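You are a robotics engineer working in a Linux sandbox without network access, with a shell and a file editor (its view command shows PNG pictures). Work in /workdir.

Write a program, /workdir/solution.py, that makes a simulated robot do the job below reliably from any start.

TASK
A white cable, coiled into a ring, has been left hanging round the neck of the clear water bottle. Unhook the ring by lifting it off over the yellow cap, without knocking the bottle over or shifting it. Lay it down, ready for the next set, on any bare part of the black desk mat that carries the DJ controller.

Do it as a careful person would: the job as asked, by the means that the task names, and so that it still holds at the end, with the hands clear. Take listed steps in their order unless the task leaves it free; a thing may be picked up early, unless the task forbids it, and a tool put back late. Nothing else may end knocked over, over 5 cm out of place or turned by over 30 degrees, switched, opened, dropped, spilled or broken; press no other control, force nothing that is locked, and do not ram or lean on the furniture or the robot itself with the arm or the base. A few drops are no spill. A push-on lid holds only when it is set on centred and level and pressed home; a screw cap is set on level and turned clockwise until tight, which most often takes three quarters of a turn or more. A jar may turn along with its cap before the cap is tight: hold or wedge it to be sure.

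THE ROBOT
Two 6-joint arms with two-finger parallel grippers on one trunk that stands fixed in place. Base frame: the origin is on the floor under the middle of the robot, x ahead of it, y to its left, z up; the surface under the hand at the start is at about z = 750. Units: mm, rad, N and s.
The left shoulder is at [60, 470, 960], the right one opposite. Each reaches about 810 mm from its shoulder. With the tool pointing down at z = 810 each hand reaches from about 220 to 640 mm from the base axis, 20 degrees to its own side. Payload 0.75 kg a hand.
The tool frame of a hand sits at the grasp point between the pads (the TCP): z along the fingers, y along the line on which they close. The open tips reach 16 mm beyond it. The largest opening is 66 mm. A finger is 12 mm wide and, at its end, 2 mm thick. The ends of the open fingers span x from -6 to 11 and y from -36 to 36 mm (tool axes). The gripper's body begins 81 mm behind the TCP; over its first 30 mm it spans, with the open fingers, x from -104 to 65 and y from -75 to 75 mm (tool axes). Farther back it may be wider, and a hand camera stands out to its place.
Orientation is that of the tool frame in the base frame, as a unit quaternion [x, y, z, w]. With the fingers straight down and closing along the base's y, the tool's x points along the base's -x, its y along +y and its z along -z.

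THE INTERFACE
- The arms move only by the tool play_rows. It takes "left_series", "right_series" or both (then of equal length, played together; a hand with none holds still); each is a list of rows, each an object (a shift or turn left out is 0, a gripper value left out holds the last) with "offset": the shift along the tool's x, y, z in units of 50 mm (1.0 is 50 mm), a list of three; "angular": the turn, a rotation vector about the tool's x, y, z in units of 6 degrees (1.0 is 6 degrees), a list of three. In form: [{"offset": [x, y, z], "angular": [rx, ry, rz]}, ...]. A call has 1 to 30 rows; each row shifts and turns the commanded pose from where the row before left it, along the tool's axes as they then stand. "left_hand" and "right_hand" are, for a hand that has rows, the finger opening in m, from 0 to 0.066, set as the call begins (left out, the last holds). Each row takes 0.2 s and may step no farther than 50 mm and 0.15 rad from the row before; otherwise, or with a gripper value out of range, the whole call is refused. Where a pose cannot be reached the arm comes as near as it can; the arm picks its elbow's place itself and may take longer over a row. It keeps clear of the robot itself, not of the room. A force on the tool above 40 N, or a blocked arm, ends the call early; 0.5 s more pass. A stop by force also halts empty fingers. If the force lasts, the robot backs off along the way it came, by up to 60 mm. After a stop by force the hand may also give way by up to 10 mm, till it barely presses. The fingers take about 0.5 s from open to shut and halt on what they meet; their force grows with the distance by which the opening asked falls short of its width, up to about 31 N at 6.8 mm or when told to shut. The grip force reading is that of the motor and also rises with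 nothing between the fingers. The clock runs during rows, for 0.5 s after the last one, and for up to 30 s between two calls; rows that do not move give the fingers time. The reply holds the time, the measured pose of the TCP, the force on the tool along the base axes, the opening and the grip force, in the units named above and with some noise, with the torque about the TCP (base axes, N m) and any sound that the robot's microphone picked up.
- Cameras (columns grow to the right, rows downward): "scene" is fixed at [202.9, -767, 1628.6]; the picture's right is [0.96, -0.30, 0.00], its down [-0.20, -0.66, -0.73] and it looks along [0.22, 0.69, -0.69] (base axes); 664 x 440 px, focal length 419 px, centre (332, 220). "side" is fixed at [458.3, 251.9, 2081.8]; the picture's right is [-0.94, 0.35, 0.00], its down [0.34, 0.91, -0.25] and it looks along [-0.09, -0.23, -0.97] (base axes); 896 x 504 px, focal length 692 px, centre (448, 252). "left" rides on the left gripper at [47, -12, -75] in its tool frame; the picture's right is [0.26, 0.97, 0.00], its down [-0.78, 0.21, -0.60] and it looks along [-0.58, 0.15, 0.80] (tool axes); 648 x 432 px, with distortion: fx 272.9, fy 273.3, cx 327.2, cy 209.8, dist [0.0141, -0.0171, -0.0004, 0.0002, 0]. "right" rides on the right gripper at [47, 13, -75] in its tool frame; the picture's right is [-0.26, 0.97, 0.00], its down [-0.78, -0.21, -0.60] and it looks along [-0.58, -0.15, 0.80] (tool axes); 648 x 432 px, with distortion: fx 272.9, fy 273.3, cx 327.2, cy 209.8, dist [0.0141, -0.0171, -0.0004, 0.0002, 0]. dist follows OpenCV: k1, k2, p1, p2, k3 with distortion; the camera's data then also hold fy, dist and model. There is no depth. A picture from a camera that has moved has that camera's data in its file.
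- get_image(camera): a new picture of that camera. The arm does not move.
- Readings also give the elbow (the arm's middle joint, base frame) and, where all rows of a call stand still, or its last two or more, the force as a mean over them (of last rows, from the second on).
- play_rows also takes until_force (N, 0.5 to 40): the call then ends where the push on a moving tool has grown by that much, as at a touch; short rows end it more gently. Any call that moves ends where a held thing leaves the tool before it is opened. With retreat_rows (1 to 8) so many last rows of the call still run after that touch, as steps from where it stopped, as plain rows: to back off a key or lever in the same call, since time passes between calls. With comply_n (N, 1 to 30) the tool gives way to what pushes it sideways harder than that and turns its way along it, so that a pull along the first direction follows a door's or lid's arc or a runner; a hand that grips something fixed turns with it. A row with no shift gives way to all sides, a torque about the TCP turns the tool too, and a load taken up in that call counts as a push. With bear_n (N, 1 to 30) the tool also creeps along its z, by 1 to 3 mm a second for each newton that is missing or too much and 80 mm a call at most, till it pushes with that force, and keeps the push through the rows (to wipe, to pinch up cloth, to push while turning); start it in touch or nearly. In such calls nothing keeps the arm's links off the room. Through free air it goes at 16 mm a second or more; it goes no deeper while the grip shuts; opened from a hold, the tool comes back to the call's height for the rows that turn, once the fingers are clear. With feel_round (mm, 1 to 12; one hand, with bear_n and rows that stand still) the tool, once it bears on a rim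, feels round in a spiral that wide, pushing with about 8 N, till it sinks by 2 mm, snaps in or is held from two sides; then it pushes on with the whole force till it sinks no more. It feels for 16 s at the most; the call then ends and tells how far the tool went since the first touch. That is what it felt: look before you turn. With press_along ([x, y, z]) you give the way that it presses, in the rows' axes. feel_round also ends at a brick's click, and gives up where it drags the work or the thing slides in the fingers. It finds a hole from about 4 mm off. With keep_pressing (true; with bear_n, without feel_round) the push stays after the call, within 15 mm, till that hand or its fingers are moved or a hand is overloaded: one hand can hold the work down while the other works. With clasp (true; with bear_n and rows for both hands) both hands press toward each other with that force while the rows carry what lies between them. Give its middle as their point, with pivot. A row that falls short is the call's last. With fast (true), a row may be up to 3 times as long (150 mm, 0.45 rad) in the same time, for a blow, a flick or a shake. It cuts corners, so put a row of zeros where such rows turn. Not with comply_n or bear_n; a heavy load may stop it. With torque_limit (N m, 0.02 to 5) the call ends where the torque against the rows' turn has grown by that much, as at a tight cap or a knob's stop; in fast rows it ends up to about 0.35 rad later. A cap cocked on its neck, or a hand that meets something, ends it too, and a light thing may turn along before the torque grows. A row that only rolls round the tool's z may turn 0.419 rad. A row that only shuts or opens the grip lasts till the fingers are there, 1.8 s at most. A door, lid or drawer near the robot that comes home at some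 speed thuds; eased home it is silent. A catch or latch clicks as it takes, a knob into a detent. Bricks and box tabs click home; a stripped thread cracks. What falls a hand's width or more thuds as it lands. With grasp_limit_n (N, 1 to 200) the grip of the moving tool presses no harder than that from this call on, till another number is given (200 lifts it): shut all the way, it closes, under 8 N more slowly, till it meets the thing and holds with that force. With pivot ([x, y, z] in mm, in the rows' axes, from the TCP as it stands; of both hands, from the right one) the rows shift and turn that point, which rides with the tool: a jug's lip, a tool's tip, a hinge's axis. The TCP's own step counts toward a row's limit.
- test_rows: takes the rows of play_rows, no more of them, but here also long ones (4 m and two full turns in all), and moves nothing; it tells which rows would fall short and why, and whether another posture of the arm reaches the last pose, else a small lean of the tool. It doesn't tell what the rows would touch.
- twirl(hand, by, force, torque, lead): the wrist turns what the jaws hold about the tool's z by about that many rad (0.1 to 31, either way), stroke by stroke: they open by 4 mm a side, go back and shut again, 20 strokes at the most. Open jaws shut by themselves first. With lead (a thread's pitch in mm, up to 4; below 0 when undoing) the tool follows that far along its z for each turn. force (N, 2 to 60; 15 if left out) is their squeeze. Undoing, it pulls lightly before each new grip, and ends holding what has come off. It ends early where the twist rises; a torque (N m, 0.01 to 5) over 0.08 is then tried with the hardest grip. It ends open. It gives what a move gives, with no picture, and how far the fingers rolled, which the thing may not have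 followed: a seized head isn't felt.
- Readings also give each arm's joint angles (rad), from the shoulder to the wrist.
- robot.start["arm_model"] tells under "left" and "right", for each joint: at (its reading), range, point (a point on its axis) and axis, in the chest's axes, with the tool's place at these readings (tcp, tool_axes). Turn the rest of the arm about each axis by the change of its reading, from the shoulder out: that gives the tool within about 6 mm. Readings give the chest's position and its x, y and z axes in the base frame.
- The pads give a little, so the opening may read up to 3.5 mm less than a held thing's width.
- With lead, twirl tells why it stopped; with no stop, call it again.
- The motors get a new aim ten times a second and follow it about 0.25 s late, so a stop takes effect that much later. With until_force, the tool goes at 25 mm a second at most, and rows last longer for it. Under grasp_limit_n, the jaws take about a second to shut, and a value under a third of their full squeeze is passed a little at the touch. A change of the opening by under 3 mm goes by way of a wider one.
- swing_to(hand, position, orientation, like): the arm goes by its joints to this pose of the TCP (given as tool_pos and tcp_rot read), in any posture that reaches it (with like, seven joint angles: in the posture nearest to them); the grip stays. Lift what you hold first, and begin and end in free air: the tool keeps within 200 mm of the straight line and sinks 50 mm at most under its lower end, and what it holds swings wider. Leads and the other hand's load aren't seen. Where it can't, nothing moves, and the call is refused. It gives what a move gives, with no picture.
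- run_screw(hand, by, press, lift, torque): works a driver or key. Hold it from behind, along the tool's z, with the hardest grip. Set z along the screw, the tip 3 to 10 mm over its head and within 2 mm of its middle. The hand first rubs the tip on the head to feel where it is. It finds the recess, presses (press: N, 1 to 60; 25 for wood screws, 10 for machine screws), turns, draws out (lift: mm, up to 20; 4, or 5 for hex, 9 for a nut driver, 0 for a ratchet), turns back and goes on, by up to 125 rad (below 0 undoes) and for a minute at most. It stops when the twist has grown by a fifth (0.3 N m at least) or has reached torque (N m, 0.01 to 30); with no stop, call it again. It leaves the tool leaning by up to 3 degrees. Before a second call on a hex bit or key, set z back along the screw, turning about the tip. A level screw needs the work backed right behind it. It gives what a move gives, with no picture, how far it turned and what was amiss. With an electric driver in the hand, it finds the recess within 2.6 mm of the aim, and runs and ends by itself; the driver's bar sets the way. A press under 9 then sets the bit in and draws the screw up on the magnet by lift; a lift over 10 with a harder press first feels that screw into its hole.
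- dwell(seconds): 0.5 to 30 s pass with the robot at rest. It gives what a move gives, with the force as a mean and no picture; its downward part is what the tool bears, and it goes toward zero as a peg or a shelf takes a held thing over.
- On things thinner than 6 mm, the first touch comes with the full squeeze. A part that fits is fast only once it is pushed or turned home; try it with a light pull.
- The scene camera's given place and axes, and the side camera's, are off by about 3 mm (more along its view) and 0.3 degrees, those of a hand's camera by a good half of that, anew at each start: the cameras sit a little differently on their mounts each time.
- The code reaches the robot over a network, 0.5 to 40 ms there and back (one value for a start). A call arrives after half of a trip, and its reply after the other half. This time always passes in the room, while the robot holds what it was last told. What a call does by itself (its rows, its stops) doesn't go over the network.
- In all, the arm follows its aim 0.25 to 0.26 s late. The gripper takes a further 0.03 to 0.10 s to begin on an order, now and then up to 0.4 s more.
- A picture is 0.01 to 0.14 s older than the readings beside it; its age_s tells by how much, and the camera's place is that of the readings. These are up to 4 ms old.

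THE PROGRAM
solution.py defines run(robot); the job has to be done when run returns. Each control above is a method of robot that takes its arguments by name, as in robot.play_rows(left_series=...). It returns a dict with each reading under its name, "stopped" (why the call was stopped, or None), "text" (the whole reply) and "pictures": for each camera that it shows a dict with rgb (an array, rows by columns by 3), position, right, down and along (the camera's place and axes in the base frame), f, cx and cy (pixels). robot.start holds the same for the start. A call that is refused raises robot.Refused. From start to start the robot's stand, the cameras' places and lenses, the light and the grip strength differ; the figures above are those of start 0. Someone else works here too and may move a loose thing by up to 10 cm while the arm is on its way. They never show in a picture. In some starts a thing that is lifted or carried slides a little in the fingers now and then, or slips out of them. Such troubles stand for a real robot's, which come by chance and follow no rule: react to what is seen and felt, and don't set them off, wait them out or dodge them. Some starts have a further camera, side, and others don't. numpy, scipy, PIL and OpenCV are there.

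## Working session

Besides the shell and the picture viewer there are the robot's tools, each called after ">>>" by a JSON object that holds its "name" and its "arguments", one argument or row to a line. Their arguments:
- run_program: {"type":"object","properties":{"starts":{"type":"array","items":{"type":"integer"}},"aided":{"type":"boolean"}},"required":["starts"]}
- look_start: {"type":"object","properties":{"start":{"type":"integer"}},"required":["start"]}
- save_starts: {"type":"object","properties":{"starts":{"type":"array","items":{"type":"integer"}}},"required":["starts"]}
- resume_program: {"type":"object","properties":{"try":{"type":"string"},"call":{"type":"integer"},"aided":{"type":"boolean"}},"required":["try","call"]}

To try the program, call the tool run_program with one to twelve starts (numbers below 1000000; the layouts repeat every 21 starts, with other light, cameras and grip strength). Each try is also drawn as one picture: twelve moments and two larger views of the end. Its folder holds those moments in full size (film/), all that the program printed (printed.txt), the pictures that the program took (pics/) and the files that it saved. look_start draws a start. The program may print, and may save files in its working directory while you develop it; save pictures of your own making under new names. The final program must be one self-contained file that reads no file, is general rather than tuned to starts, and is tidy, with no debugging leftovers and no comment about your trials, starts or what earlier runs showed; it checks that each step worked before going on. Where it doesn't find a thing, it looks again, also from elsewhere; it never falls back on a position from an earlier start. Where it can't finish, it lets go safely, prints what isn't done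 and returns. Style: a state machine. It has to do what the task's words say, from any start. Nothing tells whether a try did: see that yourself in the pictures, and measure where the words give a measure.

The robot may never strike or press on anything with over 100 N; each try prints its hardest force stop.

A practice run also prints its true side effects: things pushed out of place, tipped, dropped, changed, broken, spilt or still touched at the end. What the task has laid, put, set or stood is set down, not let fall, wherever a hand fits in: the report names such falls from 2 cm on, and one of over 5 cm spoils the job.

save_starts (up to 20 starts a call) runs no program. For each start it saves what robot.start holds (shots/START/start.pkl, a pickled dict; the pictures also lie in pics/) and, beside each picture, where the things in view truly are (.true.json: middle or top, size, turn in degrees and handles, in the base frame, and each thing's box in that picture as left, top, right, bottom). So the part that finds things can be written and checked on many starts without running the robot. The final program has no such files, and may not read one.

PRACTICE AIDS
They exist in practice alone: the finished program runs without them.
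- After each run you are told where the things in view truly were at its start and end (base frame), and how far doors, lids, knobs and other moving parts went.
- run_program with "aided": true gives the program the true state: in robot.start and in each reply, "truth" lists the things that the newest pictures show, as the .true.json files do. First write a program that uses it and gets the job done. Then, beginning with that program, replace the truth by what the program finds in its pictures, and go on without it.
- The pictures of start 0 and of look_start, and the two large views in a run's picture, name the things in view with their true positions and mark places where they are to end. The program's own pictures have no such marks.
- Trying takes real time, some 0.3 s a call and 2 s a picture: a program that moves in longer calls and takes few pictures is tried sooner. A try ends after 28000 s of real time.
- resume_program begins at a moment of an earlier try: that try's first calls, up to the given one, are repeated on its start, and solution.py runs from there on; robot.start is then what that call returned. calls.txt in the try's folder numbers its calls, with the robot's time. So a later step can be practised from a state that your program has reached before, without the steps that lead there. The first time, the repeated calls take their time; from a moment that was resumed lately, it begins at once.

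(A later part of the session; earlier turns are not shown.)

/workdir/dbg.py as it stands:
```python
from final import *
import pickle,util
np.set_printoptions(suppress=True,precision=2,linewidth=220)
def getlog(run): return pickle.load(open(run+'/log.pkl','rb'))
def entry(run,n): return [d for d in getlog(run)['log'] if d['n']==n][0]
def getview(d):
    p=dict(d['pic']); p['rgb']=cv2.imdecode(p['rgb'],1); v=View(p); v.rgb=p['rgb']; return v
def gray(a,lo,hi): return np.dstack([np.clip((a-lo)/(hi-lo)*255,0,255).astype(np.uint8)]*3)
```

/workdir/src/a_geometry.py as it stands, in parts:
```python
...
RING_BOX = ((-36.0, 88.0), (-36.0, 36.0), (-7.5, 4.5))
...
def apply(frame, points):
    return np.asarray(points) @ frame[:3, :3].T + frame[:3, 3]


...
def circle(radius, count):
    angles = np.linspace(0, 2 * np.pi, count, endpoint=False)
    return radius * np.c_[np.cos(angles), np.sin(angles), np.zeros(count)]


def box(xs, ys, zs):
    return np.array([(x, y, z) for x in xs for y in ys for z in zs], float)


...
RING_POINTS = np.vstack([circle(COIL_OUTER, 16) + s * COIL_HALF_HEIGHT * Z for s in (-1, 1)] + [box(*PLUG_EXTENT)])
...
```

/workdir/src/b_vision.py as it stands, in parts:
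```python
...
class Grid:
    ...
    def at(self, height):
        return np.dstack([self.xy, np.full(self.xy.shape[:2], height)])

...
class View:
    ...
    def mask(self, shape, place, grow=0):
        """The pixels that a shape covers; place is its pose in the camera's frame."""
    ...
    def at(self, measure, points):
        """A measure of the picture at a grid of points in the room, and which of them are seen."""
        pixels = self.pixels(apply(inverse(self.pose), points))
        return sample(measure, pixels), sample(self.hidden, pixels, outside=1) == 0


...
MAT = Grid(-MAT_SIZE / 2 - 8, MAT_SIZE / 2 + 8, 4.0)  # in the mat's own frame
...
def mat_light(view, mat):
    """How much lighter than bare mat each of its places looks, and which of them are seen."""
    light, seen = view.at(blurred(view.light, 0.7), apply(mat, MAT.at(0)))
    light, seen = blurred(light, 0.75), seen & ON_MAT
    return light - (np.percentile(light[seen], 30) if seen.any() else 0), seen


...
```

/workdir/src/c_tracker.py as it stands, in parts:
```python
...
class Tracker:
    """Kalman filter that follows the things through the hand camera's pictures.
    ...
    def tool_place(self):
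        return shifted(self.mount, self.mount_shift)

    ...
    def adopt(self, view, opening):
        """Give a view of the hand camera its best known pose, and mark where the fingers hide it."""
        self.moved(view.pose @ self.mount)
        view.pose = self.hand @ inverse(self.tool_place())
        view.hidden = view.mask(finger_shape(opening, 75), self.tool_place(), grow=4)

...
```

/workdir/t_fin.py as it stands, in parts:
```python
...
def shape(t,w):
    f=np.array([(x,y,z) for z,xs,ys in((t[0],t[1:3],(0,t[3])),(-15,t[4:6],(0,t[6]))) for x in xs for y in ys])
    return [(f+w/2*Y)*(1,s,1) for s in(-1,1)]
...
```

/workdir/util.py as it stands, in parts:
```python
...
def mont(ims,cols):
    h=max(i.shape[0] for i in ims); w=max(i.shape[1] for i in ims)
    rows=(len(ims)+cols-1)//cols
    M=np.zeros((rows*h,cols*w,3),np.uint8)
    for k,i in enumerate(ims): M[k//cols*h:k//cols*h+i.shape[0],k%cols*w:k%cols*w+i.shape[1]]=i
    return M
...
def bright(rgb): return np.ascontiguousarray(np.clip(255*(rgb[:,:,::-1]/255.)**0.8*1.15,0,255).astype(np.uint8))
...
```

>>> {"name": "run_program", "arguments": {
  "starts": [118,121],
  "aided": true
}}

```text
start 118: the program ran to its end; ended at 89 s after 62 calls; force stops 0; side effects: none; picture: runs/009_start118/film.png
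truly, at the start (base frame, mm): coiled cable middle [393.0, 100.0, 906.0], turned 1.0 degrees; desk mat middle [364.0, -287.0, 751.0], turned -90.0 degrees; lid middle [370.0, 100.0, 960.0], turned -90.0 degrees; water bottle middle [370.0, 100.0, 856.0], turned -90.0 degrees; left tempo fader middle [252.0, -158.0, 791.0], slid to 18.0 (shut 0.0, open 36.0); record player volume knob middle [520.0, 128.0, 808.0], turned to -140.0 degrees (shut -140.0, open 140.0); left deck first pad middle [269.0, -180.0, 787.0], slid to -0.0 (shut 0.0, open 2.0); left pad mode key middle [253.0, -180.0, 787.0], slid to -0.0 (shut 0.0, open 2.0); left play key middle [235.0, -182.0, 787.0], slid to -0.0 (shut 0.0, open 2.0); record player start key middle [520.0, 165.0, 802.0], slid to -0.0 (shut 0.0, open 2.0); left deck second pad middle [268.0, -199.0, 787.0], slid to -0.0 (shut 0.0, open 2.0); left jog wheel middle [329.0, -202.0, 793.0], turned to -0.0 degrees (shut 0.0, open 360.0); left cue key middle [234.0, -208.0, 787.0], slid to -0.0 (shut 0.0, open 2.0); left filter knob middle [305.0, -266.0, 794.0], turned to -0.0 degrees (shut -140.0, open 140.0); left bass knob middle [328.0, -266.0, 794.0], turned to -0.0 degrees (shut -140.0, open 140.0); headphone level knob middle [326.0, -292.0, 793.0], turned to -0.0 degrees (shut -140.0, open 140.0)
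truly, at the end (base frame, mm): coiled cable middle [286.0, -81.0, 760.0], turned 2.0 degrees; desk mat middle [364.0, -287.0, 751.0], turned -90.0 degrees; slim mixer right fader middle [263.0, -536.0, 792.0], slid to 4.1 (shut 0.0, open 42.0); speaker volume down key middle [327.0, -738.0, 817.0], slid to -0.0 (shut 0.0, open 2.0); slim mixer crossfader middle [238.0, -524.0, 792.0], slid to 36.0 (shut 0.0, open 36.0); fifth sample pad middle [245.0, -629.0, 774.0], slid to -0.0 (shut 0.0, open 2.0); speaker volume up key middle [317.0, -751.0, 817.0], slid to -0.0 (shut 0.0, open 2.0); sixth sample pad middle [225.0, -655.0, 774.0], slid to -0.0 (shut 0.0, open 2.0); fourth bank key middle [255.0, -600.0, 773.0], slid to -0.0 (shut 0.0, open 2.0); third bank key middle [268.0, -610.0, 773.0], slid to -0.0 (shut 0.0, open 2.0); first sample pad middle [269.0, -647.0, 774.0], slid to -0.0 (shut 0.0, open 2.0); speaker pairing key middle [308.0, -763.0, 817.0], slid to -0.0 (shut 0.0, open 2.0); second sample pad middle [249.0, -673.0, 774.0], slid to -0.0 (shut 0.0, open 2.0); second bank key middle [282.0, -620.0, 774.0], slid to -0.0 (shut 0.0, open 2.0); seventh sample pad middle [205.0, -680.0, 774.0], slid to -0.0 (shut 0.0, open 2.0); first bank key middle [295.0, -630.0, 774.0], slid to -0.0 (shut 0.0, open 2.0)
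truly, parts that move: left tempo fader slides from 0 (shut) to 36 (open) mm: 18 at the start, 18 to 18 on the way, 18 at the end; record player volume knob turns from -140 (shut) to 140 (open) degrees: -140 at the start, -140 to -140 on the way, -140 at the end; left deck first pad slides from 0 (shut) to 2 (open) mm: -0 at the start, -0 to -0 on the way, -0 at the end; left pad mode key slides from 0 (shut) to 2 (open) mm: -0 at the start, -0 to -0 on the way, -0 at the end; left play key slides from 0 (shut) to 2 (open) mm: -0 at the start, -0 to -0 on the way, -0 at the end; record player start key slides from 0 (shut) to 2 (open) mm: -0 at the start, -0 to -0 on the way, -0 at the end; left deck second pad slides from 0 (shut) to 2 (open) mm: -0 at the start, -0 to -0 on the way, -0 at the end; left jog wheel turns from 0 (shut) to 360 (open) degrees: -0 at the start, -0 to -0 on the way, 0 at the end
The ring lies on the bare mat.

start 121: the program ran to its end; ended at 87 s after 63 calls; force stops 0; side effects: none; picture: runs/009_start121/film.png
truly, at the start (base frame, mm): coiled cable middle [393.0, 100.0, 906.0], turned 1.0 degrees; desk mat middle [364.0, -287.0, 751.0], turned -90.0 degrees; tape stop key middle [505.0, 682.0, 793.0], slid to -0.0 (shut 0.0, open 2.0); left treble knob middle [350.0, -267.0, 794.0], turned to -0.0 degrees (shut -140.0, open 140.0); tape rewind key middle [505.0, 714.0, 793.0], slid to -0.0 (shut 0.0, open 2.0); left bass knob middle [328.0, -266.0, 794.0], turned to -0.0 degrees (shut -140.0, open 140.0); left gain knob middle [373.0, -267.0, 794.0], turned to 40.0 degrees (shut -140.0, open 140.0); left jog wheel middle [329.0, -202.0, 793.0], turned to -0.0 degrees (shut 0.0, open 360.0); left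 filter knob middle [305.0, -266.0, 794.0], turned to -0.0 degrees (shut -140.0, open 140.0); browse knob middle [368.0, -293.0, 794.0], turned to -0.0 degrees (shut 0.0, open 360.0); headphone level knob middle [326.0, -292.0, 793.0], turned to -0.0 degrees (shut -140.0, open 140.0); left channel fader middle [285.0, -267.0, 792.0], slid to 36.0 (shut 0.0, open 36.0); left load key middle [347.0, -286.0, 787.0], slid to -0.0 (shut 0.0, open 2.0); tape play key middle [505.0, 746.0, 793.0], slid to -0.0 (shut 0.0, open 2.0); right treble knob middle [350.0, -319.0, 794.0], turned to -0.0 degrees (shut -140.0, open 140.0); right bass knob middle [327.0, -318.0, 794.0], turned to -0.0 degrees (shut -140.0, open 140.0)
truly, at the end (base frame, mm): coiled cable middle [283.0, -74.0, 760.0], turned -1.0 degrees; desk mat middle [365.0, -287.0, 751.0], turned -90.0 degrees; slim mixer right fader middle [263.0, -536.0, 792.0], slid to 4.1 (shut 0.0, open 42.0); slim mixer crossfader middle [238.0, -524.0, 792.0], slid to 36.0 (shut 0.0, open 36.0); fifth sample pad middle [245.0, -629.0, 774.0], slid to -0.0 (shut 0.0, open 2.0); fourth bank key middle [255.0, -600.0, 773.0], slid to -0.0 (shut 0.0, open 2.0); sixth sample pad middle [225.0, -655.0, 774.0], slid to -0.0 (shut 0.0, open 2.0); speaker volume down key middle [327.0, -738.0, 817.0], slid to -0.0 (shut 0.0, open 2.0); third bank key middle [269.0, -610.0, 773.0], slid to -0.0 (shut 0.0, open 2.0); first sample pad middle [269.0, -647.0, 774.0], slid to -0.0 (shut 0.0, open 2.0); second bank key middle [282.0, -620.0, 774.0], slid to -0.0 (shut 0.0, open 2.0); speaker volume up key middle [318.0, -751.0, 817.0], slid to -0.0 (shut 0.0, open 2.0); second sample pad middle [249.0, -673.0, 774.0], slid to -0.0 (shut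 0.0, open 2.0); first bank key middle [295.0, -630.0, 774.0], slid to -0.0 (shut 0.0, open 2.0); seventh sample pad middle [205.0, -680.0, 774.0], slid to -0.0 (shut 0.0, open 2.0); sample level knob middle [314.0, -645.0, 779.0], turned to 30.0 degrees (shut -140.0, open 140.0)
truly, parts that move: tape stop key slides from 0 (shut) to 2 (open) mm: -0 at the start, -0 to -0 on the way, -0 at the end; left treble knob turns from -140 (shut) to 140 (open) degrees: -0 at the start, -0 to -0 on the way, -0 at the end; tape rewind key slides from 0 (shut) to 2 (open) mm: -0 at the start, -0 to -0 on the way, -0 at the end; left bass knob turns from -140 (shut) to 140 (open) degrees: -0 at the start, -0 to -0 on the way, -0 at the end; left gain knob turns from -140 (shut) to 140 (open) degrees: 40 at the start, 40 to 40 on the way, 40 at the end; left jog wheel turns from 0 (shut) to 360 (open) degrees: -0 at the start, -0 to -0 on the way, -0 at the end; left filter knob turns from -140 (shut) to 140 (open) degrees: -0 at the start, -0 to -0 on the way, -0 at the end; browse knob turns from 0 (shut) to 360 (open) degrees: -0 at the start, -0 to -0 on the way, -0 at the end
The ring lies on the bare mat.
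```

```bash
cd /workdir; python summ.py 'runs/009*'; grep -vE "match" runs/009_start121/trace.txt | sed -E "s/ sag .*//; s/\) \[[0-9., ]*\]$/)/; s/err \[[^]]*\] \[[^]]*\]//" | cut -c1-200 | grep -vE "go (2[0-9]|3[0-9]|4[0-4]) |see (2[0-9]|3[0-6]) "; cat > t_spot.py <<'E'
from dbg import *
import sys
ims=[]
for run in sys.argv[1:]:
    D=getlog(run); L=D['log']; mat0=[d['mat'] for d in L if 'mat' in d][0]
    vs=[(getview(d),mat0) for d in L if d['cam'] in('scene','side')][:2]
    for stn in('map_mat','carry'):
        d=[d for d in L if d['state']==stn][0]; v=getview(d); t=Tracker.__new__(Tracker); t.__dict__=d['tracker']; t.adopt(v,d['read']['left_width'])
        if stn=='carry': v.hidden |= v.mask([box(*RING_BOX)], t.tool_place() @ t.ring, grow=15)
        vs.append((v,t.mat))
    row=[]
    for k,(v,m) in enumerate(vs):
        P=apply(m,MAT.at(0)); r=np.dstack([v.at(v.rgb[:,:,c].astype(np.float32),P)[0] for c in range(3)]).astype(np.uint8); r=util.bright(r); r[~v.at(v.light,P)[1]]=(90,0,0)
        row+=[r,gray((bare_margins if k<len(vs)-1 else clutter_margins)(v,m),0,70)]
    l,seen=mat_light(v,m); print(run,'hover light pct',np.percentile(l[seen&(np.abs(MAT.xy[...,1]-217)<55)&(np.abs(MAT.xy[...,0])<150)],[50,95,100]))
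    for r in row:
        r=cv2.resize(r[:,-65:],None,fx=3.5,fy=3.5,interpolation=cv2.INTER_LINEAR)
        if D['spot'] is not None:
            for p in apply(D['spot'],RING_POINTS): 
                u=((p[:2]-MAT.low)/4-(0,MAT.xy.shape[1]-65)+0.5)*3.5; cv2.circle(r,(int(u[1]),int(u[0])),1,(0,0,255),-1)
        ims.append(r[::-1,::-1])
cv2.imwrite('m.png',util.mont(ims,8))
E
python t_spot.py runs/009*
```

```text
009_start118 two [0.65 0.56] m0.41 r0.38 c0.35 F 32 w [33.9 33.9] inhand [-60 -0 -5 1 -8 -0] d [1 1 1 1 2 1] lid [0 0 0] err [2 -2 -1 -2 2 2]  
009_start121 two [0.62 0.57] m0.39 r0.39 c0.34 F 37 w [34.2 34.2] inhand [-59 -2 -5 3 -7 -1] d [1 1 1 1 2 1] lid [0 0 0] err [4 -0 -5 1 -2 1]  
== survey call 0 t 0.0
  go 1 [ 230. -620. 1070.] miss [-3.7  1.4 -3.5] [ 1.  -0.5  0. ] st 379/384 F 11 w 66.0
  go 2 [ 230.  620. 1070.] miss [-3.1 -2.3  0.9] [0.1 0.  0. ] st 382/459 F 15 w 66.0
  calib [-3.3  0.6  0.5]
  mat [ 370. -290.] 0.0
== map_mat call 6 t 8.4
  go 8 [ 365.5   -3.8 1031. ] miss [  0.8  -0.4 -15.4] [ 1.8 -0.5 -0.4] st 543/545 F 23 w 66.0
  see 9 {'mat': 0.4}  cap None ring TRUE ([393.0, 100.0, 906.0], 1.0, 15)
== find_bottle call 9 t 20.2
  go 10 [ 400.8  102.1 1071.4] miss [  0.7  -1.2 -11.2] [ 1.6  0.  -0.2] st 555/557 F 9 w 66.0
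  see 11 {'mat': 0.5}  cap None ring TRUE ([393.0, 100.0, 906.0], 1.0, 15)
  see 11 {'cap': 0.42, 'mat': 0.51}  cap [371.4 101.3 965.9] ring TRUE ([393.0, 100.0, 906.0], 1.0, 15)
  go 12 [ 424.6  103.4 1027.4] miss [  0.8  -0.2 -14.1] [1.8 0.4 0.1] st 551/555 F 9 w 66.0
  see 13 {'cap': 0.53, 'mat': 0.56}  cap [371.9 101.1 966. ] ring TRUE ([393.0, 100.0, 906.0], 1.0, 15)
== find_ring call 13 t 25.7
  go 14 [ 404.2  102.5 1031.5] miss [  0.4  -1.8 -14.9] [1.7 0.3 0.1] st 543/551 F 20 w 66.0
  see 15 {'cap': 0.41, 'mat': 0.57}  cap [371.3 100.9 965.9] ring TRUE ([393.0, 100.0, 906.0], 1.0, 15)
  see 15 {'cap': 0.42, 'ring': 0.54, 'mat': 0.57}  cap [371.4 100.8 965.9] ring [376.3 100.5 912.9] [ 2.  13.9  0.3] TRUE ([393.0, 100.0, 906.0], 1.0, 15)
  see 15 {'cap': 0.43, 'ring': 0.44, 'mat': 0.57}  cap [370.7 100.6 965.9] ring [375.1 100.3 912.3] [  2.5  16.5 179.8] TRUE ([393.0, 100.0, 906.0], 1.0, 15)
== approach call 15 t 27.9
  grasp [59.1  0.5  2.2] [  0.  -8. 180.] room 20
  go 16 [440.8 105.2 983.3] miss [  1.3   1.6 -11.2] [ 1.6  0.1 -0.1] st 591/591 F 36 w 66.0
  see 18 {'cap': 0.43, 'ring': 0.51, 'mat': 0.45}  cap [371.3 101.3 965.9] ring [376.5 100.6 913.6] [ 1.7 14.5  3.8] TRUE ([393.0, 100.0, 906.0], 1.0, 15)
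  go 19 [437.5  99.7 952.9] miss [ 3.1  0.1 -8.5] [ 1.1 -0.5 -0.3] st 591/590 F 11 w 56.0
== grasp call 28 t 39.5
== unhook call 31 t 42.2
  see 37 {'cap': 0.33, 'ring': 0.43, 'mat': 0.45}  cap [373.3 100.7 966.1] ring [371.9  99.4 957.4] [-0.6  9.   1.6] inhand [-59.1  -2.1  -5.4] [  2.2  -5.7 179.6] TRUE ([387.0, 98.0, 951.0], -1.0, 10
  see 39 {'cap': 0.29, 'ring': 0.46, 'mat': 0.48}  cap [373.4 100.7 966.1] ring [371.3  98.7 972. ] [-0.6  5.8  1. ] inhand [-58.9  -2.1  -5.3] [  2.1  -5.6 179.8] TRUE ([387.0, 97.0, 967.0], -1.0, 7)
  see 41 {'cap': 0.41, 'ring': 0.44, 'mat': 0.48}  cap [373.5 100.7 966.1] ring [372.5  99.9 982.7] [-0.4  3.1  0.3] inhand [-58.6  -2.2  -5.3] [  1.9  -5.8 179.8] TRUE ([389.0, 98.0, 980.0], -1.0, 4)
  see 43 {'cap': 0.32, 'ring': 0.45, 'mat': 0.46}  cap [373.5 100.8 966.1] ring [372.7  98.8 998.7] [-0.9 -0.1 -0.6] inhand [-57.9  -2.5  -5.5] [  2.3  -6.  179.4] TRUE ([389.0, 97.0, 997.0], -1.0, 2)
== carry call 43 t 50.2
  spot [264.9 -69.9] [1.3 0.  0. ] margin 28
  see 45 {'ring': 0.51, 'mat': 0.34}  cap [373.7 100.7 966.1] ring [269.5 -66.  821.9] [-0.5 -4.6 -6. ] inhand [-58.3  -2.2  -5.1] [  2.4  -6.3 179.4] TRUE ([286.0, -67.0, 821.0], -1.0, 9) None
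== lay call 45 t 56.0
  go 46 [320.9 -65.5 804.2] miss [ 3.8  6.1 -9.5] [0.7 0.4 0.7] st 561/562 F 16 w 34.2
  see 47 {'ring': 0.51, 'mat': 0.32}  cap [373.7 100.7 966.1] ring [268.7 -63.3 784.4] [-0.2 -4.3 -5.7] inhand [-58.4  -2.   -4.8] [  2.3  -6.5 179.6] TRUE ([285.0, -64.0, 784.0], -1.0, 9) None
  go 48 [320.9 -65.7 804.1] miss [-0.9  2.4 -5.9] [0.8 0.1 0.1] st 562/563 F 9 w 34.2
  see 49 {'ring': 0.52, 'mat': 0.29}  cap [373.7 100.7 966.1] ring [263.8 -66.4 787.6] [-0.7 -4.4 -5.4] inhand [-58.5  -1.9  -4.7] [  2.3  -6.6 179.7] TRUE ([280.0, -67.0, 787.0], -2.0, 9) None
  go 50 [320.8 -65.7 788.1] miss [-2.6  0.3  1. ] [0.3 0.3 0. ] st 561/562 F 6 w 34.2
  see 51 {'ring': 0.52, 'mat': 0.27}  cap [373.7 100.7 966.1] ring [262.1 -68.7 778.7] [-0.8 -4.2 -5.9] inhand [-58.6  -1.7  -4.6] [  2.2  -6.8 179.9] TRUE ([278.0, -69.0, 778.0], -2.0, 9) None
  go 52 [320.8 -65.9 782.9] miss [ 2.4  0.6 -0.5] [-0.2 -0.2  0.5] st 561/562 F 4 w 34.2
  go 53 [320.8 -65.9 777.9] miss [1.5 0.6 0.7] [ 0.  -0.2  0. ] st 561/561 F 22 w 34.1
  go 54 [320.8 -65.9 772.9] miss [ 1.  -0.3  2.5] [-0.2 -0.  -0.4] st 561/561 F 23 w 34.1
  go 55 [320.8 -65.9 767.9] miss [ 1.8 -2.1  6.5] [-0.6 -0.6 -0.1] st 561/561 F 10 w 34.1
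  go 58 [309.4 -60.5 837.6] miss [-0.  -1.   0.9] [-0.5 -0.2  0.1] st 553/558 F 30 w 56.0
== verify call 58 t 70.0
  see 59 {'ring': 0.65, 'mat': 0.32}  cap [373.6 101.  966. ] ring [266.2 -72.9 761.6] [-0.2 -0.4  3.9] TRUE ([283.0, -74.0, 760.0], -1.0, 0) None
== withdraw call 59 t 70.0
  go 60 [ 405.8  103.5 1036.9] miss [-3.7 -0.3  8.1] [-0.4 -0.3 -0.1] st 545/571 F 22 w 56.0
  see 61 {'cap': 0.46, 'mat': 0.52}  cap [373.4 100.8 965.9] ring TRUE ([283.0, -74.0, 760.0], -1.0, 0)
  go 63 [ 225.3  622.5 1069.3] miss [-0.4 -6.1 12.6] [ 1.  -3.2 -0.3] st 386/545 F 13 w 56.0
  PRINT The ring lies on the bare mat.
END t 86.6 calls 63
runs/009_start118 hover light pct [-0.18 -0.06 -0.02]
runs/009_start121 hover light pct [-0.25 -0.09 -0.05]
```

View /workdir/m.png

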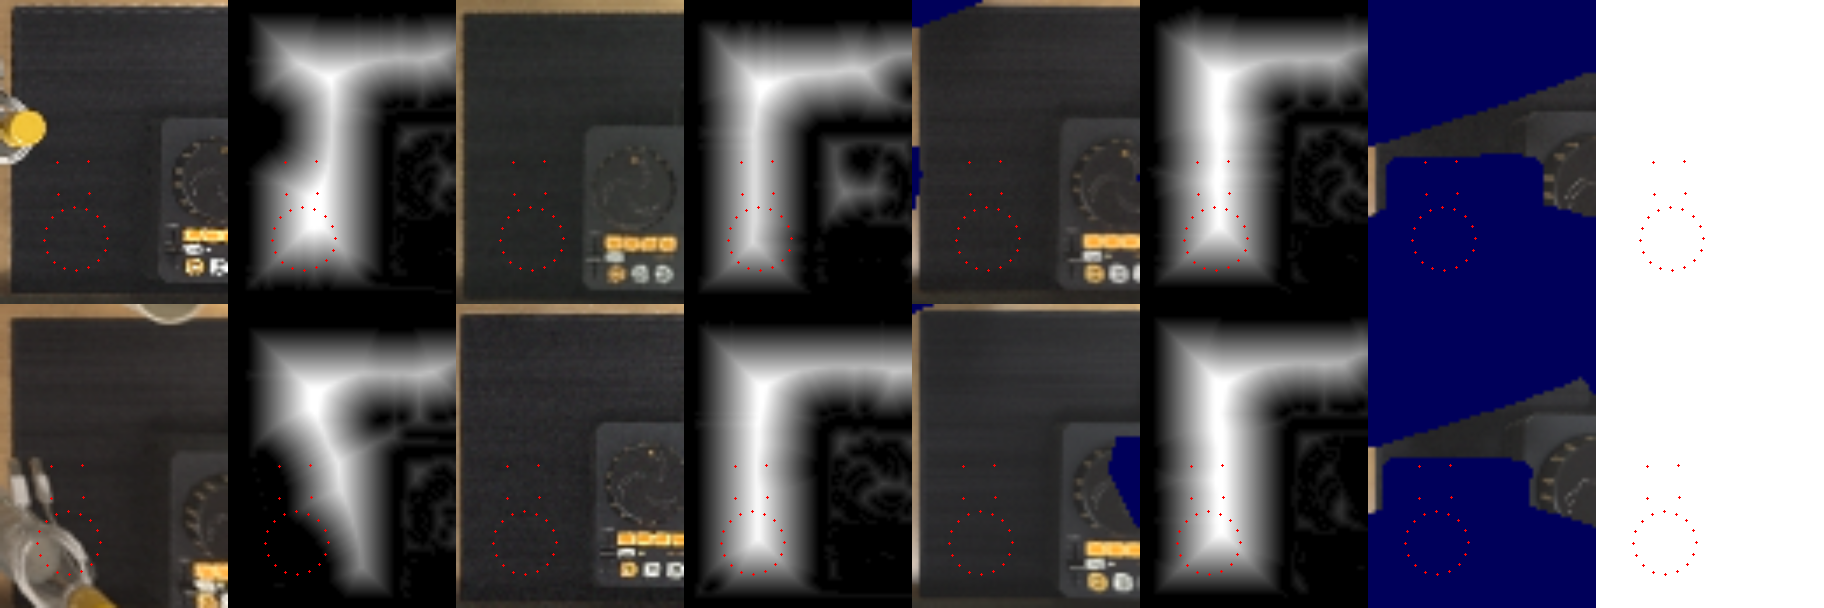

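```bash
cd /workdir; cat mk.sh; wc -l src/*; cat src/a_geometry.py src/b_vision.py
```

```text
#!/bin/sh
cd /workdir; cat src/a_*.py src/b_*.py src/c_*.py src/d_*.py src/e_*.py > final.py
if [ "$1" = final ]; then cp final.py solution.py; else cat final.py dev.py $1 > solution.py; fi
python -m py_compile solution.py && wc -l solution.py
  157 src/a_geometry.py
  280 src/b_vision.py
  155 src/c_tracker.py
  184 src/d_arm.py
  468 src/e_job.py
 1244 total
"""Unhook a coiled cable from the neck of a bottle and lay it on the bare desk mat.

Lengths are in mm and angles in rad. A pose is a 4 x 4 matrix, in the base frame unless its
name says otherwise.
"""
import copy
from dataclasses import dataclass
from enum import Enum, auto
from itertools import chain, count as count_from
from typing import Callable

import cv2
import numpy as np
from scipy.spatial.transform import Rotation

DEG = np.pi / 180
X, Y, Z = np.eye(3)

# The things. The ring's frame lies in the middle of its coil, with x toward the plugs.
DESK_Z = 750.0
MAT_Z = 753.0
MAT_SIZE = np.array([330.0, 574.0])
FLOORS = (MAT_Z, MAT_Z + 40.0)  # where a fallen ring may lie: on the desk or mat, or on a low device
CAP_TOP_Z = DESK_Z + 216.0
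CAP_RADIUS = 15.3
CAP_HEIGHT = 19.6
BOTTLE_PROFILE = [(-216.0, 33.0), (-75.0, 33.0), (-30.0, 17.0), (0.0, 16.0)]  # (z from top, radius)
COIL_INNER = 26.1
COIL_OUTER = 35.8
COIL_RADIUS = (COIL_INNER + COIL_OUTER) / 2
COIL_HALF_HEIGHT = 4.3
PLUG_BOXES = [((52.4, 75.2), (5.1, 18.1), (-5.7, -2.1)), ((52.3, 76.0), (-17.2, -8.4), (-5.3, -4.2))]
PLUG_EXTENT = ((52.0, 88.0), (-17.5, 18.5), (-7.5, -1.0))
RING_BOX = ((-36.0, 88.0), (-36.0, 36.0), (-7.5, 4.5))
PLUG_MIDDLE = np.array([63.0, 0.5, -4.3])
HANG_OFFSET = np.array([4.0, 0.0, -53.0])  # from the top of the cap to a ring that hangs on the neck
HANG_DROOP = 14.5 * DEG
LYING_HEIGHT = 7.0
STEEPEST_SLANT = 30 * DEG  # of a ring that is to pass over the cap

# The hand.
FULL_OPENING = 66.0
TIP_LENGTH = 16.0
PINCH_POINT = np.array([3.0, 0.0, 7.0])  # in the tool's frame
WRIST_LENGTH = 200.0
FINGERS_DOWN = np.diag([-1.0, 1.0, -1.0])
EASY_STRETCH = 555.0  # from the shoulder to the wrist
LONGEST_STRETCH = 594.0
PARKING = np.array([230.0, 620.0, 1070.0])
LOOKOUTS = [(x, y) for x in (330, 520) for y in (150, -50, 350, -200, 550)]
HOVER = 65.0
SAFE_Z = CAP_TOP_Z + HOVER
FINE_PACE = 12.0  # mm in a row

# The least scores at which a thing counts as seen.
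MAT_MATCH = 0.3
CAP_MATCH = 0.15
CAP_FIT = 0.2
COIL_MATCH = 0.3
RING_MATCH = 0.25
RING_FIT = 0.2


# ---------------------------------------------------------------- geometry

def turn(vector):
    return cv2.Rodrigues(np.asarray(vector, float))[0]


def pose(position=(0, 0, 0), rotation=np.eye(3)):
    matrix = np.eye(4)
    matrix[:3, :3], matrix[:3, 3] = rotation, position
    return matrix


def apply(frame, points):
    return np.asarray(points) @ frame[:3, :3].T + frame[:3, 3]


def inverse(frame):
    return pose(-frame[:3, 3] @ frame[:3, :3], frame[:3, :3].T)


def nudged(frame, step):
    """The frame shifted by step[:3] and turned about its own origin by step[3:]."""
    return pose(frame[:3, 3] + step[:3], turn(step[3:]) @ frame[:3, :3])


def shifted(frame, shift):
    return pose(frame[:3, 3] + shift, frame[:3, :3])


def step_between(start, end):
    spin = Rotation.from_matrix(end[:3, :3] @ start[:3, :3].T).as_rotvec()
    return np.r_[end[:3, 3] - start[:3, 3], spin]


def heading(frame):
    return np.arctan2(frame[1, 0], frame[0, 0])


def upside(frame):
    """1 if the frame's z points up, else -1."""
    return 1 if frame[2, 2] > 0 else -1


def slant(frame):
    return np.arccos(min(abs(frame[2, 2]), 1.0))


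def length(vectors):
    return np.linalg.norm(vectors, axis=-1)


def circle(radius, count):
    angles = np.linspace(0, 2 * np.pi, count, endpoint=False)
    return radius * np.c_[np.cos(angles), np.sin(angles), np.zeros(count)]


def box(xs, ys, zs):
    return np.array([(x, y, z) for x in xs for y in ys for z in zs], float)


def coil_pieces(count=24):
    half, flat = COIL_HALF_HEIGHT, 1.0
    section = [(r, z) for r in (COIL_INNER, COIL_OUTER) for z in (-flat, flat)]
    section += [(r, z) for r in (COIL_RADIUS - flat, COIL_RADIUS + flat) for z in (-half, half)]
    cuts = np.stack([circle(r, count) + z * Z for r, z in section], axis=1)
    return [np.vstack([cuts[i - 1], cuts[i]]) for i in range(count)]


# Shapes are lists of convex pieces, each given by its corners.
CAP_SHAPE = [np.vstack([circle(CAP_RADIUS, 32), circle(CAP_RADIUS, 32) - CAP_HEIGHT * Z])]
RING_SHAPE = coil_pieces() + [box(*sides) for sides in PLUG_BOXES]
RING_POINTS = np.vstack([circle(COIL_OUTER, 16) + s * COIL_HALF_HEIGHT * Z for s in (-1, 1)] + [box(*PLUG_EXTENT)])
# The mat's side toward the robot is left out: it can't be told from the desk's edge.
MAT_BORDER = np.array([(-1, 1, 0), (1, 1, 0), (1, -1, 0), (-1, -1, 0)]) * np.r_[MAT_SIZE / 2, 0]


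def finger_shape(opening, reach):
    """The two wedge-shaped fingers in the tool's frame, from their tips back by reach."""
    tip = box((-1.1, 8.6), (0, 1.5), [15.0])
    root = tip + reach * box((-0.2, 0.235), (0, 0.33), [-1.0])
    return [(np.vstack([tip, root]) + opening / 2 * Y) * (1, side, 1) for side in (-1, 1)]


def hanging_ring(cap, yaw, side=1):
    """Pose of a ring on the bottle's neck; side is -1 if it is upside down."""
    swing = turn(yaw * Z)
    return pose(cap + swing @ HANG_OFFSET, swing @ turn(HANG_DROOP * Y) @ np.diag([1, side, side]))


def lying_ring(place, floor, yaw, side=1):
    """Pose of a ring that lies flat at the height floor."""
    return pose((*place[:2], floor + LYING_HEIGHT), turn(yaw * Z) @ np.diag([1, side, side]))


# ---------------------------------------------------------------- pictures

def disc(radius):
    size = 2 * max(int(round(radius)), 1) + 1
    return cv2.getStructuringElement(cv2.MORPH_ELLIPSE, (size, size))


def blurred(image, sigma):
    return cv2.GaussianBlur(image, (0, 0), sigma)


def sample(image, pixels, outside=None):
    pixels = pixels.astype(np.float32)
    border = cv2.BORDER_REPLICATE if outside is None else cv2.BORDER_CONSTANT
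    return cv2.remap(image, pixels[..., 0], pixels[..., 1], cv2.INTER_LINEAR,
                     borderMode=border, borderValue=outside or 0)


def outward(along):
    """Unit normals of the edges of an outline that runs clockwise in the picture."""
    return along[:, ::-1] * (1, -1) / np.maximum(length(along), 1e-6)[:, None]


class Grid:
    """Square cells on a level plane; rows run along x and columns along y."""

    def __init__(self, low, high, cell):
        self.low, self.cell = np.array(low, float), cell
        xs, ys = (np.arange(a, b, cell) for a, b in zip(low, high))
        self.xy = np.stack(np.meshgrid(xs, ys, indexing="ij"), axis=-1).astype(float)

    def at(self, height):
        return np.dstack([self.xy, np.full(self.xy.shape[:2], height)])

    def read(self, values, xy, outside=0.0):
        return sample(values, ((xy - self.low) / self.cell)[..., ::-1], outside)

    def peaks(self, score, least, count):
        """The places of the best separate maxima."""
        score, found = score.copy(), []
        while len(found) < count and score.max() > least:
            found.append(self.xy[np.unravel_index(score.argmax(), score.shape)])
            score[length(self.xy - found[-1]) < 60] = 0
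        return found

    def peak_near(self, score, place, least):
        return self.peaks(score * (length(self.xy - place) < 140), least, 1)


class View:
    """A picture with its camera, and the colour measures that tell the things apart."""

    def __init__(self, picture):
        axes = np.array([picture[name] for name in ("right", "down", "along")], float).T
        self.pose = pose(picture["position"], Rotation.from_matrix(axes).as_matrix())
        self.focal = np.array([picture["f"], picture.get("fy", picture["f"])])
        self.centre = np.array([picture["cx"], picture["cy"]])
        self.lens = picture.get("dist", np.zeros(5))
        levels = np.log(blurred(picture["rgb"].astype(np.float32), 0.7) + 10)
        red, green, blue = np.moveaxis(levels, -1, 0)
        self.light = (red + green) / 2
        self.yellow = green - blue
        self.orange = np.maximum(red - green - 0.3, 0)
        self.white = blue - np.maximum(red - blue - 0.05, 0)
        self.hidden = np.zeros(red.shape, np.uint8)

    def pixels(self, points):
        """Pixels of points given in the camera's frame."""
        ray = points[..., :2] / np.maximum(points[..., 2:], 1.0)
        square = np.minimum((ray ** 2).sum(axis=-1, keepdims=True), 3.0)
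        return ray * (1 + self.lens[0] * square + self.lens[1] * square ** 2) * self.focal + self.centre

    def mask(self, shape, place, grow=0):
        """The pixels that a shape covers; place is its pose in the camera's frame."""
        covered = np.zeros_like(self.hidden)
        for piece in shape:
            corners = np.clip(self.pixels(apply(place, piece)), -3000, 3000)
            hull = cv2.convexHull(np.round(corners * 16).astype(np.int32))
            cv2.fillConvexPoly(covered, hull, 1, cv2.LINE_8, 4)
        return cv2.dilate(covered, disc(grow)) if grow else covered

    def shows(self, pixels, hidden):
        """Which of the pixels lie in the picture and are not hidden."""
        pixels = np.round(pixels).astype(int)
        shown = np.all((pixels > 3) & (pixels < np.array(hidden.shape[::-1]) - 4), axis=1)
        shown[shown] = hidden[pixels[shown, 1], pixels[shown, 0]] == 0
        return shown

    def outline(self, shape, place, hidden, spacing=3.0):
        """The visible points of a shape's outline, and their outward normals in the picture."""
        hulls = []
        for piece in shape:
            corners = self.pixels(apply(place, piece)).astype(np.float32)
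            hulls.append(piece[cv2.convexHull(corners, returnPoints=False).ravel()])
        starts, ends = np.vstack(hulls), np.vstack([np.roll(hull, -1, axis=0) for hull in hulls])
        along = self.pixels(apply(place, ends)) - self.pixels(apply(place, starts))
        spans = np.clip(length(along), 1e-6, 300)
        reached = np.cumsum(spans)
        marks = np.arange(spacing / 2, reached[-1], spacing)
        edge = np.searchsorted(reached, marks)
        points = ends[edge] + ((reached[edge] - marks) / spans[edge])[:, None] * (starts - ends)[edge]
        normals = outward(along[edge])
        shown = self.shows(self.pixels(apply(place, points)) + 2 * normals, hidden | self.mask(shape, place))
        return points[shown], normals[shown]

    def border(self, corners, place, hidden, spacing=12.0):
        """Like outline, for a long border line that runs clockwise as seen from above."""
        lines = [np.linspace(a, b, int(length(b - a) / spacing)) for a, b in zip(corners, corners[1:])]
        points, onward = np.vstack([line[:-1] for line in lines]), np.vstack([line[1:] for line in lines])
        spots = apply(place, points)
        normals = outward(self.pixels(apply(place, onward)) - self.pixels(spots))
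        shown = (spots[:, 2] > 0.55 * length(spots)) & self.shows(self.pixels(spots), hidden)
        return points[shown], normals[shown]

    def at(self, measure, points):
        """A measure of the picture at a grid of points in the room, and which of them are seen."""
        pixels = self.pixels(apply(inverse(self.pose), points))
        return sample(measure, pixels), sample(self.hidden, pixels, outside=1) == 0


def edge_offsets(measure, pixels, normals, spread, contrast):
    """How far outward the measure falls off at each outline point, and how sure that is (0 to 1)."""
    offsets = np.arange(-4 * round(spread) - 10, 4 * round(spread) + 11) / 2
    profile = sample(measure, pixels[:, None] + normals[:, None] * offsets[:, None])
    fall = np.maximum(profile[:, :-4] - profile[:, 4:], 0) / contrast
    offsets = offsets[2:-2]
    best = (fall ** 4 * np.exp(-0.5 * (offsets / spread) ** 2)).argmax(axis=1)
    near = fall ** 4 * (np.abs(offsets - offsets[best, None]) <= 2)
    offset = near @ offsets / (near.sum(axis=1) + 1e-9)
    strength = fall[np.arange(len(best)), best] ** 2
    return offset, strength / (1 + strength) / (1 + (offset / spread) ** 2)


@dataclass
class Figure:
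    """Something whose edges are sought in a picture."""
    trace: Callable  # its place in the camera's frame -> outline points and normals
    place: Callable  # the unknowns -> its place in the camera's frame
    measure: np.ndarray  # higher on the thing than beside it
    contrast: float
    spread: float  # how many pixels off it may be at first
    weight: float


def fit_figures(view, figures, covariance, start, rounds=10):
    """Gauss-Newton fit of the figures to their edges, for unknowns with zero mean and this covariance.

    Gives the unknowns, their new covariance and for each figure the share of its outline found.
    """
    prior = np.linalg.inv(covariance)
    state, found = start.copy(), {}
    for left in np.linspace(1, 0, rounds):
        normal, pull = prior.copy(), -prior @ state
        for name, figure in figures.items():
            place = figure.place(state)
            points, normals = figure.trace(place)
            found[name] = 0.0
            if len(points) == 0:
                continue
            pixels = view.pixels(apply(place, points))
            spread = 1.5 * (figure.spread / 1.5) ** left
            offset, trust = edge_offsets(figure.measure, pixels, normals, spread, figure.contrast)
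            probes = [view.pixels(apply(figure.place(state + probe), points)) for probe in 1e-4 * np.eye(len(state))]
            slopes = ((np.array(probes) - pixels) * normals).sum(axis=-1) / 1e-4
            normal += (slopes * trust * figure.weight) @ slopes.T
            pull += slopes @ (trust * figure.weight * offset)
            found[name] = trust.sum() / (len(trust) + 5)
        state += np.linalg.solve(normal, pull)
    return state, np.linalg.inv(normal), found


# ---------------------------------------------------------------- finding things

DESK = Grid((150, -760), (800, 760), 4.0)
DESK_FINE = Grid((150, -500), (720, 760), 2.0)
MAT = Grid(-MAT_SIZE / 2 - 8, MAT_SIZE / 2 + 8, 4.0)  # in the mat's own frame
ON_MAT = np.all(np.abs(MAT.xy) < MAT_SIZE / 2, axis=-1)


def beside(image, shift):
    """For each cell of the fine grid, the value that lies this shift away from it."""
    return np.roll(image, np.round(-shift[:2] / DESK_FINE.cell).astype(int), axis=(0, 1))


def cap_scores(view):
    """How much each place of the desk looks as if a yellow disc of the cap's size were above it."""
    yellow, seen = view.at(view.yellow - 2 * view.orange, DESK_FINE.at(CAP_TOP_Z - CAP_HEIGHT / 2))
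    yellow = blurred(yellow, 0.7)
    wood = np.percentile(yellow, 85)
    steps = []
    for way in circle(CAP_RADIUS, 16):
        rim = np.maximum.reduce([beside(yellow, part * way) for part in (0.4, 0.6, 0.8, 1.0)])
        around = np.maximum(beside(yellow, 1.7 * way), beside(yellow, 2.2 * way))
        steps.append(rim - around - 0.5 * np.maximum(wood - around, 0))
    return blurred(np.sort(steps, axis=0)[1:8].mean(axis=0) * seen, 1.5)


def coil_scores(view, floor=MAT_Z):
    """How much each place looks like the middle of a white coil that lies at the height floor."""
    white, seen = view.at(view.white, DESK_FINE.at(floor + LYING_HEIGHT))
    white = blurred(white, 0.7)
    ridges = []
    for way in circle(1.0, 20):
        sides = np.maximum(beside(white, (COIL_INNER - 6) * way), beside(white, (COIL_OUTER + 6) * way))
        ridge = beside(white, COIL_RADIUS * way) - sides
        ridges.append(np.clip(ridge / 0.3, -0.3, 1) * beside(seen, COIL_RADIUS * way))
    return np.mean(ridges, axis=0)


def match_ring(view, poses, reach):
    """The pose, shifted by up to reach pixels, whose outline lies best on white edges; and its score."""
    smooth = blurred(view.white, 1.0)
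    slope = [cv2.Sobel(smooth, -1, *order) / 4 for order in ((1, 0), (0, 1))]
    ways = circle(1.0, 16)[:, :2]
    falls = [np.clip(-(a * slope[0] + b * slope[1]) / 0.25, -0.3, 1) * (view.hidden == 0) for a, b in ways]
    falls = [np.pad(blurred(cv2.dilate(fall.astype(np.float32), disc(1)), 1.0), reach) for fall in falls]
    size, best = 2 * reach + 1, (None, 0.0)
    for candidate in poses:
        place = inverse(view.pose) @ candidate
        points, normals = view.outline(RING_SHAPE, place, view.hidden, 4.0)
        weights = np.where(points[:, 0] > COIL_OUTER + 1, 2.0, 1.0)
        score = np.zeros((size, size), np.float32)
        pixels = np.round(view.pixels(apply(place, points))).astype(int)
        for (u, v), way, weight in zip(pixels, (normals @ ways.T).argmax(axis=1), weights):
            score += weight * falls[way][v:v + size, u:u + size]
        score /= weights.sum() + 10
        if score.max() > best[1]:
            shift = np.array(np.unravel_index(score.argmax(), score.shape))[::-1] - reach
            best = view.pose @ shifted(place, np.r_[shift / view.focal * place[2, 3], 0]), score.max()
    return best


def find_mat(views):
    """Pose of the dark rectangle of the mat's size that stands out best, and how well it does."""
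    layers = [view.at(view.light, DESK.at(MAT_Z)) for view in views]
    layers = [np.where(seen, light - np.percentile(light[seen], 75), np.nan) for light, seen in layers if seen.any()]
    middle = DESK.xy.mean(axis=(0, 1))
    local = Grid((-560, -800), (560, 800), DESK.cell)
    rows, columns = np.round(MAT_SIZE / DESK.cell / 2).astype(int)
    best = (None, 0.0)
    for yaw in np.arange(-30, 30.1, 1.5) * DEG:
        xy = middle + local.xy @ turn(yaw * Z)[:2, :2].T
        light = np.array([DESK.read(layer.astype(np.float32), xy, np.nan) for layer in layers])
        dark = np.clip((-light - 0.35) / 0.35, 0, 1)
        sides = []
        for axis, half, span in ((0, rows, (2 * columns, 1)), (1, columns, (1, 2 * rows))):
            for sign in (1, -1):
                inside, outside = np.roll(dark, 2 * sign, axis + 1), np.roll(dark, -sign, axis + 1)
                edge = np.nan_to_num(np.maximum(inside - outside, 0)).mean(axis=0)
                sides.append(np.roll(cv2.blur(edge, span), -sign * half, axis))
        filled = cv2.blur(np.nan_to_num(dark, nan=0.7).mean(axis=0), (2 * columns, 2 * rows))
        score = np.sqrt(np.maximum((sides[0] + sides[1]) * (sides[2] + sides[3]), 0)) * filled ** 2
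        if score.max() > best[1]:
            centre = xy[np.unravel_index(score.argmax(), score.shape)]
            best = pose((*centre, MAT_Z), turn(yaw * Z)), score.max()
    return best


def mat_light(view, mat):
    """How much lighter than bare mat each of its places looks, and which of them are seen."""
    light, seen = view.at(blurred(view.light, 0.7), apply(mat, MAT.at(0)))
    light, seen = blurred(light, 0.75), seen & ON_MAT
    return light - (np.percentile(light[seen], 30) if seen.any() else 0), seen


def margins_of(free):
    return cv2.distanceTransform(free.astype(np.uint8), cv2.DIST_L2, 5) * MAT.cell


def bare_margins(view, mat):
    """For each place of the mat, how far around it the view shows nothing but bare mat."""
    light, seen = mat_light(view, mat)
    return margins_of(seen & (light < 0.5) & (length(np.dstack(np.gradient(light, MAT.cell))) < 0.015))


def clutter_margins(view, mat):
    """For each place of the mat, how far it is from anything light that the view shows on it."""
    light, seen = mat_light(view, mat)
    return margins_of(~seen | (light < 0.8))
```

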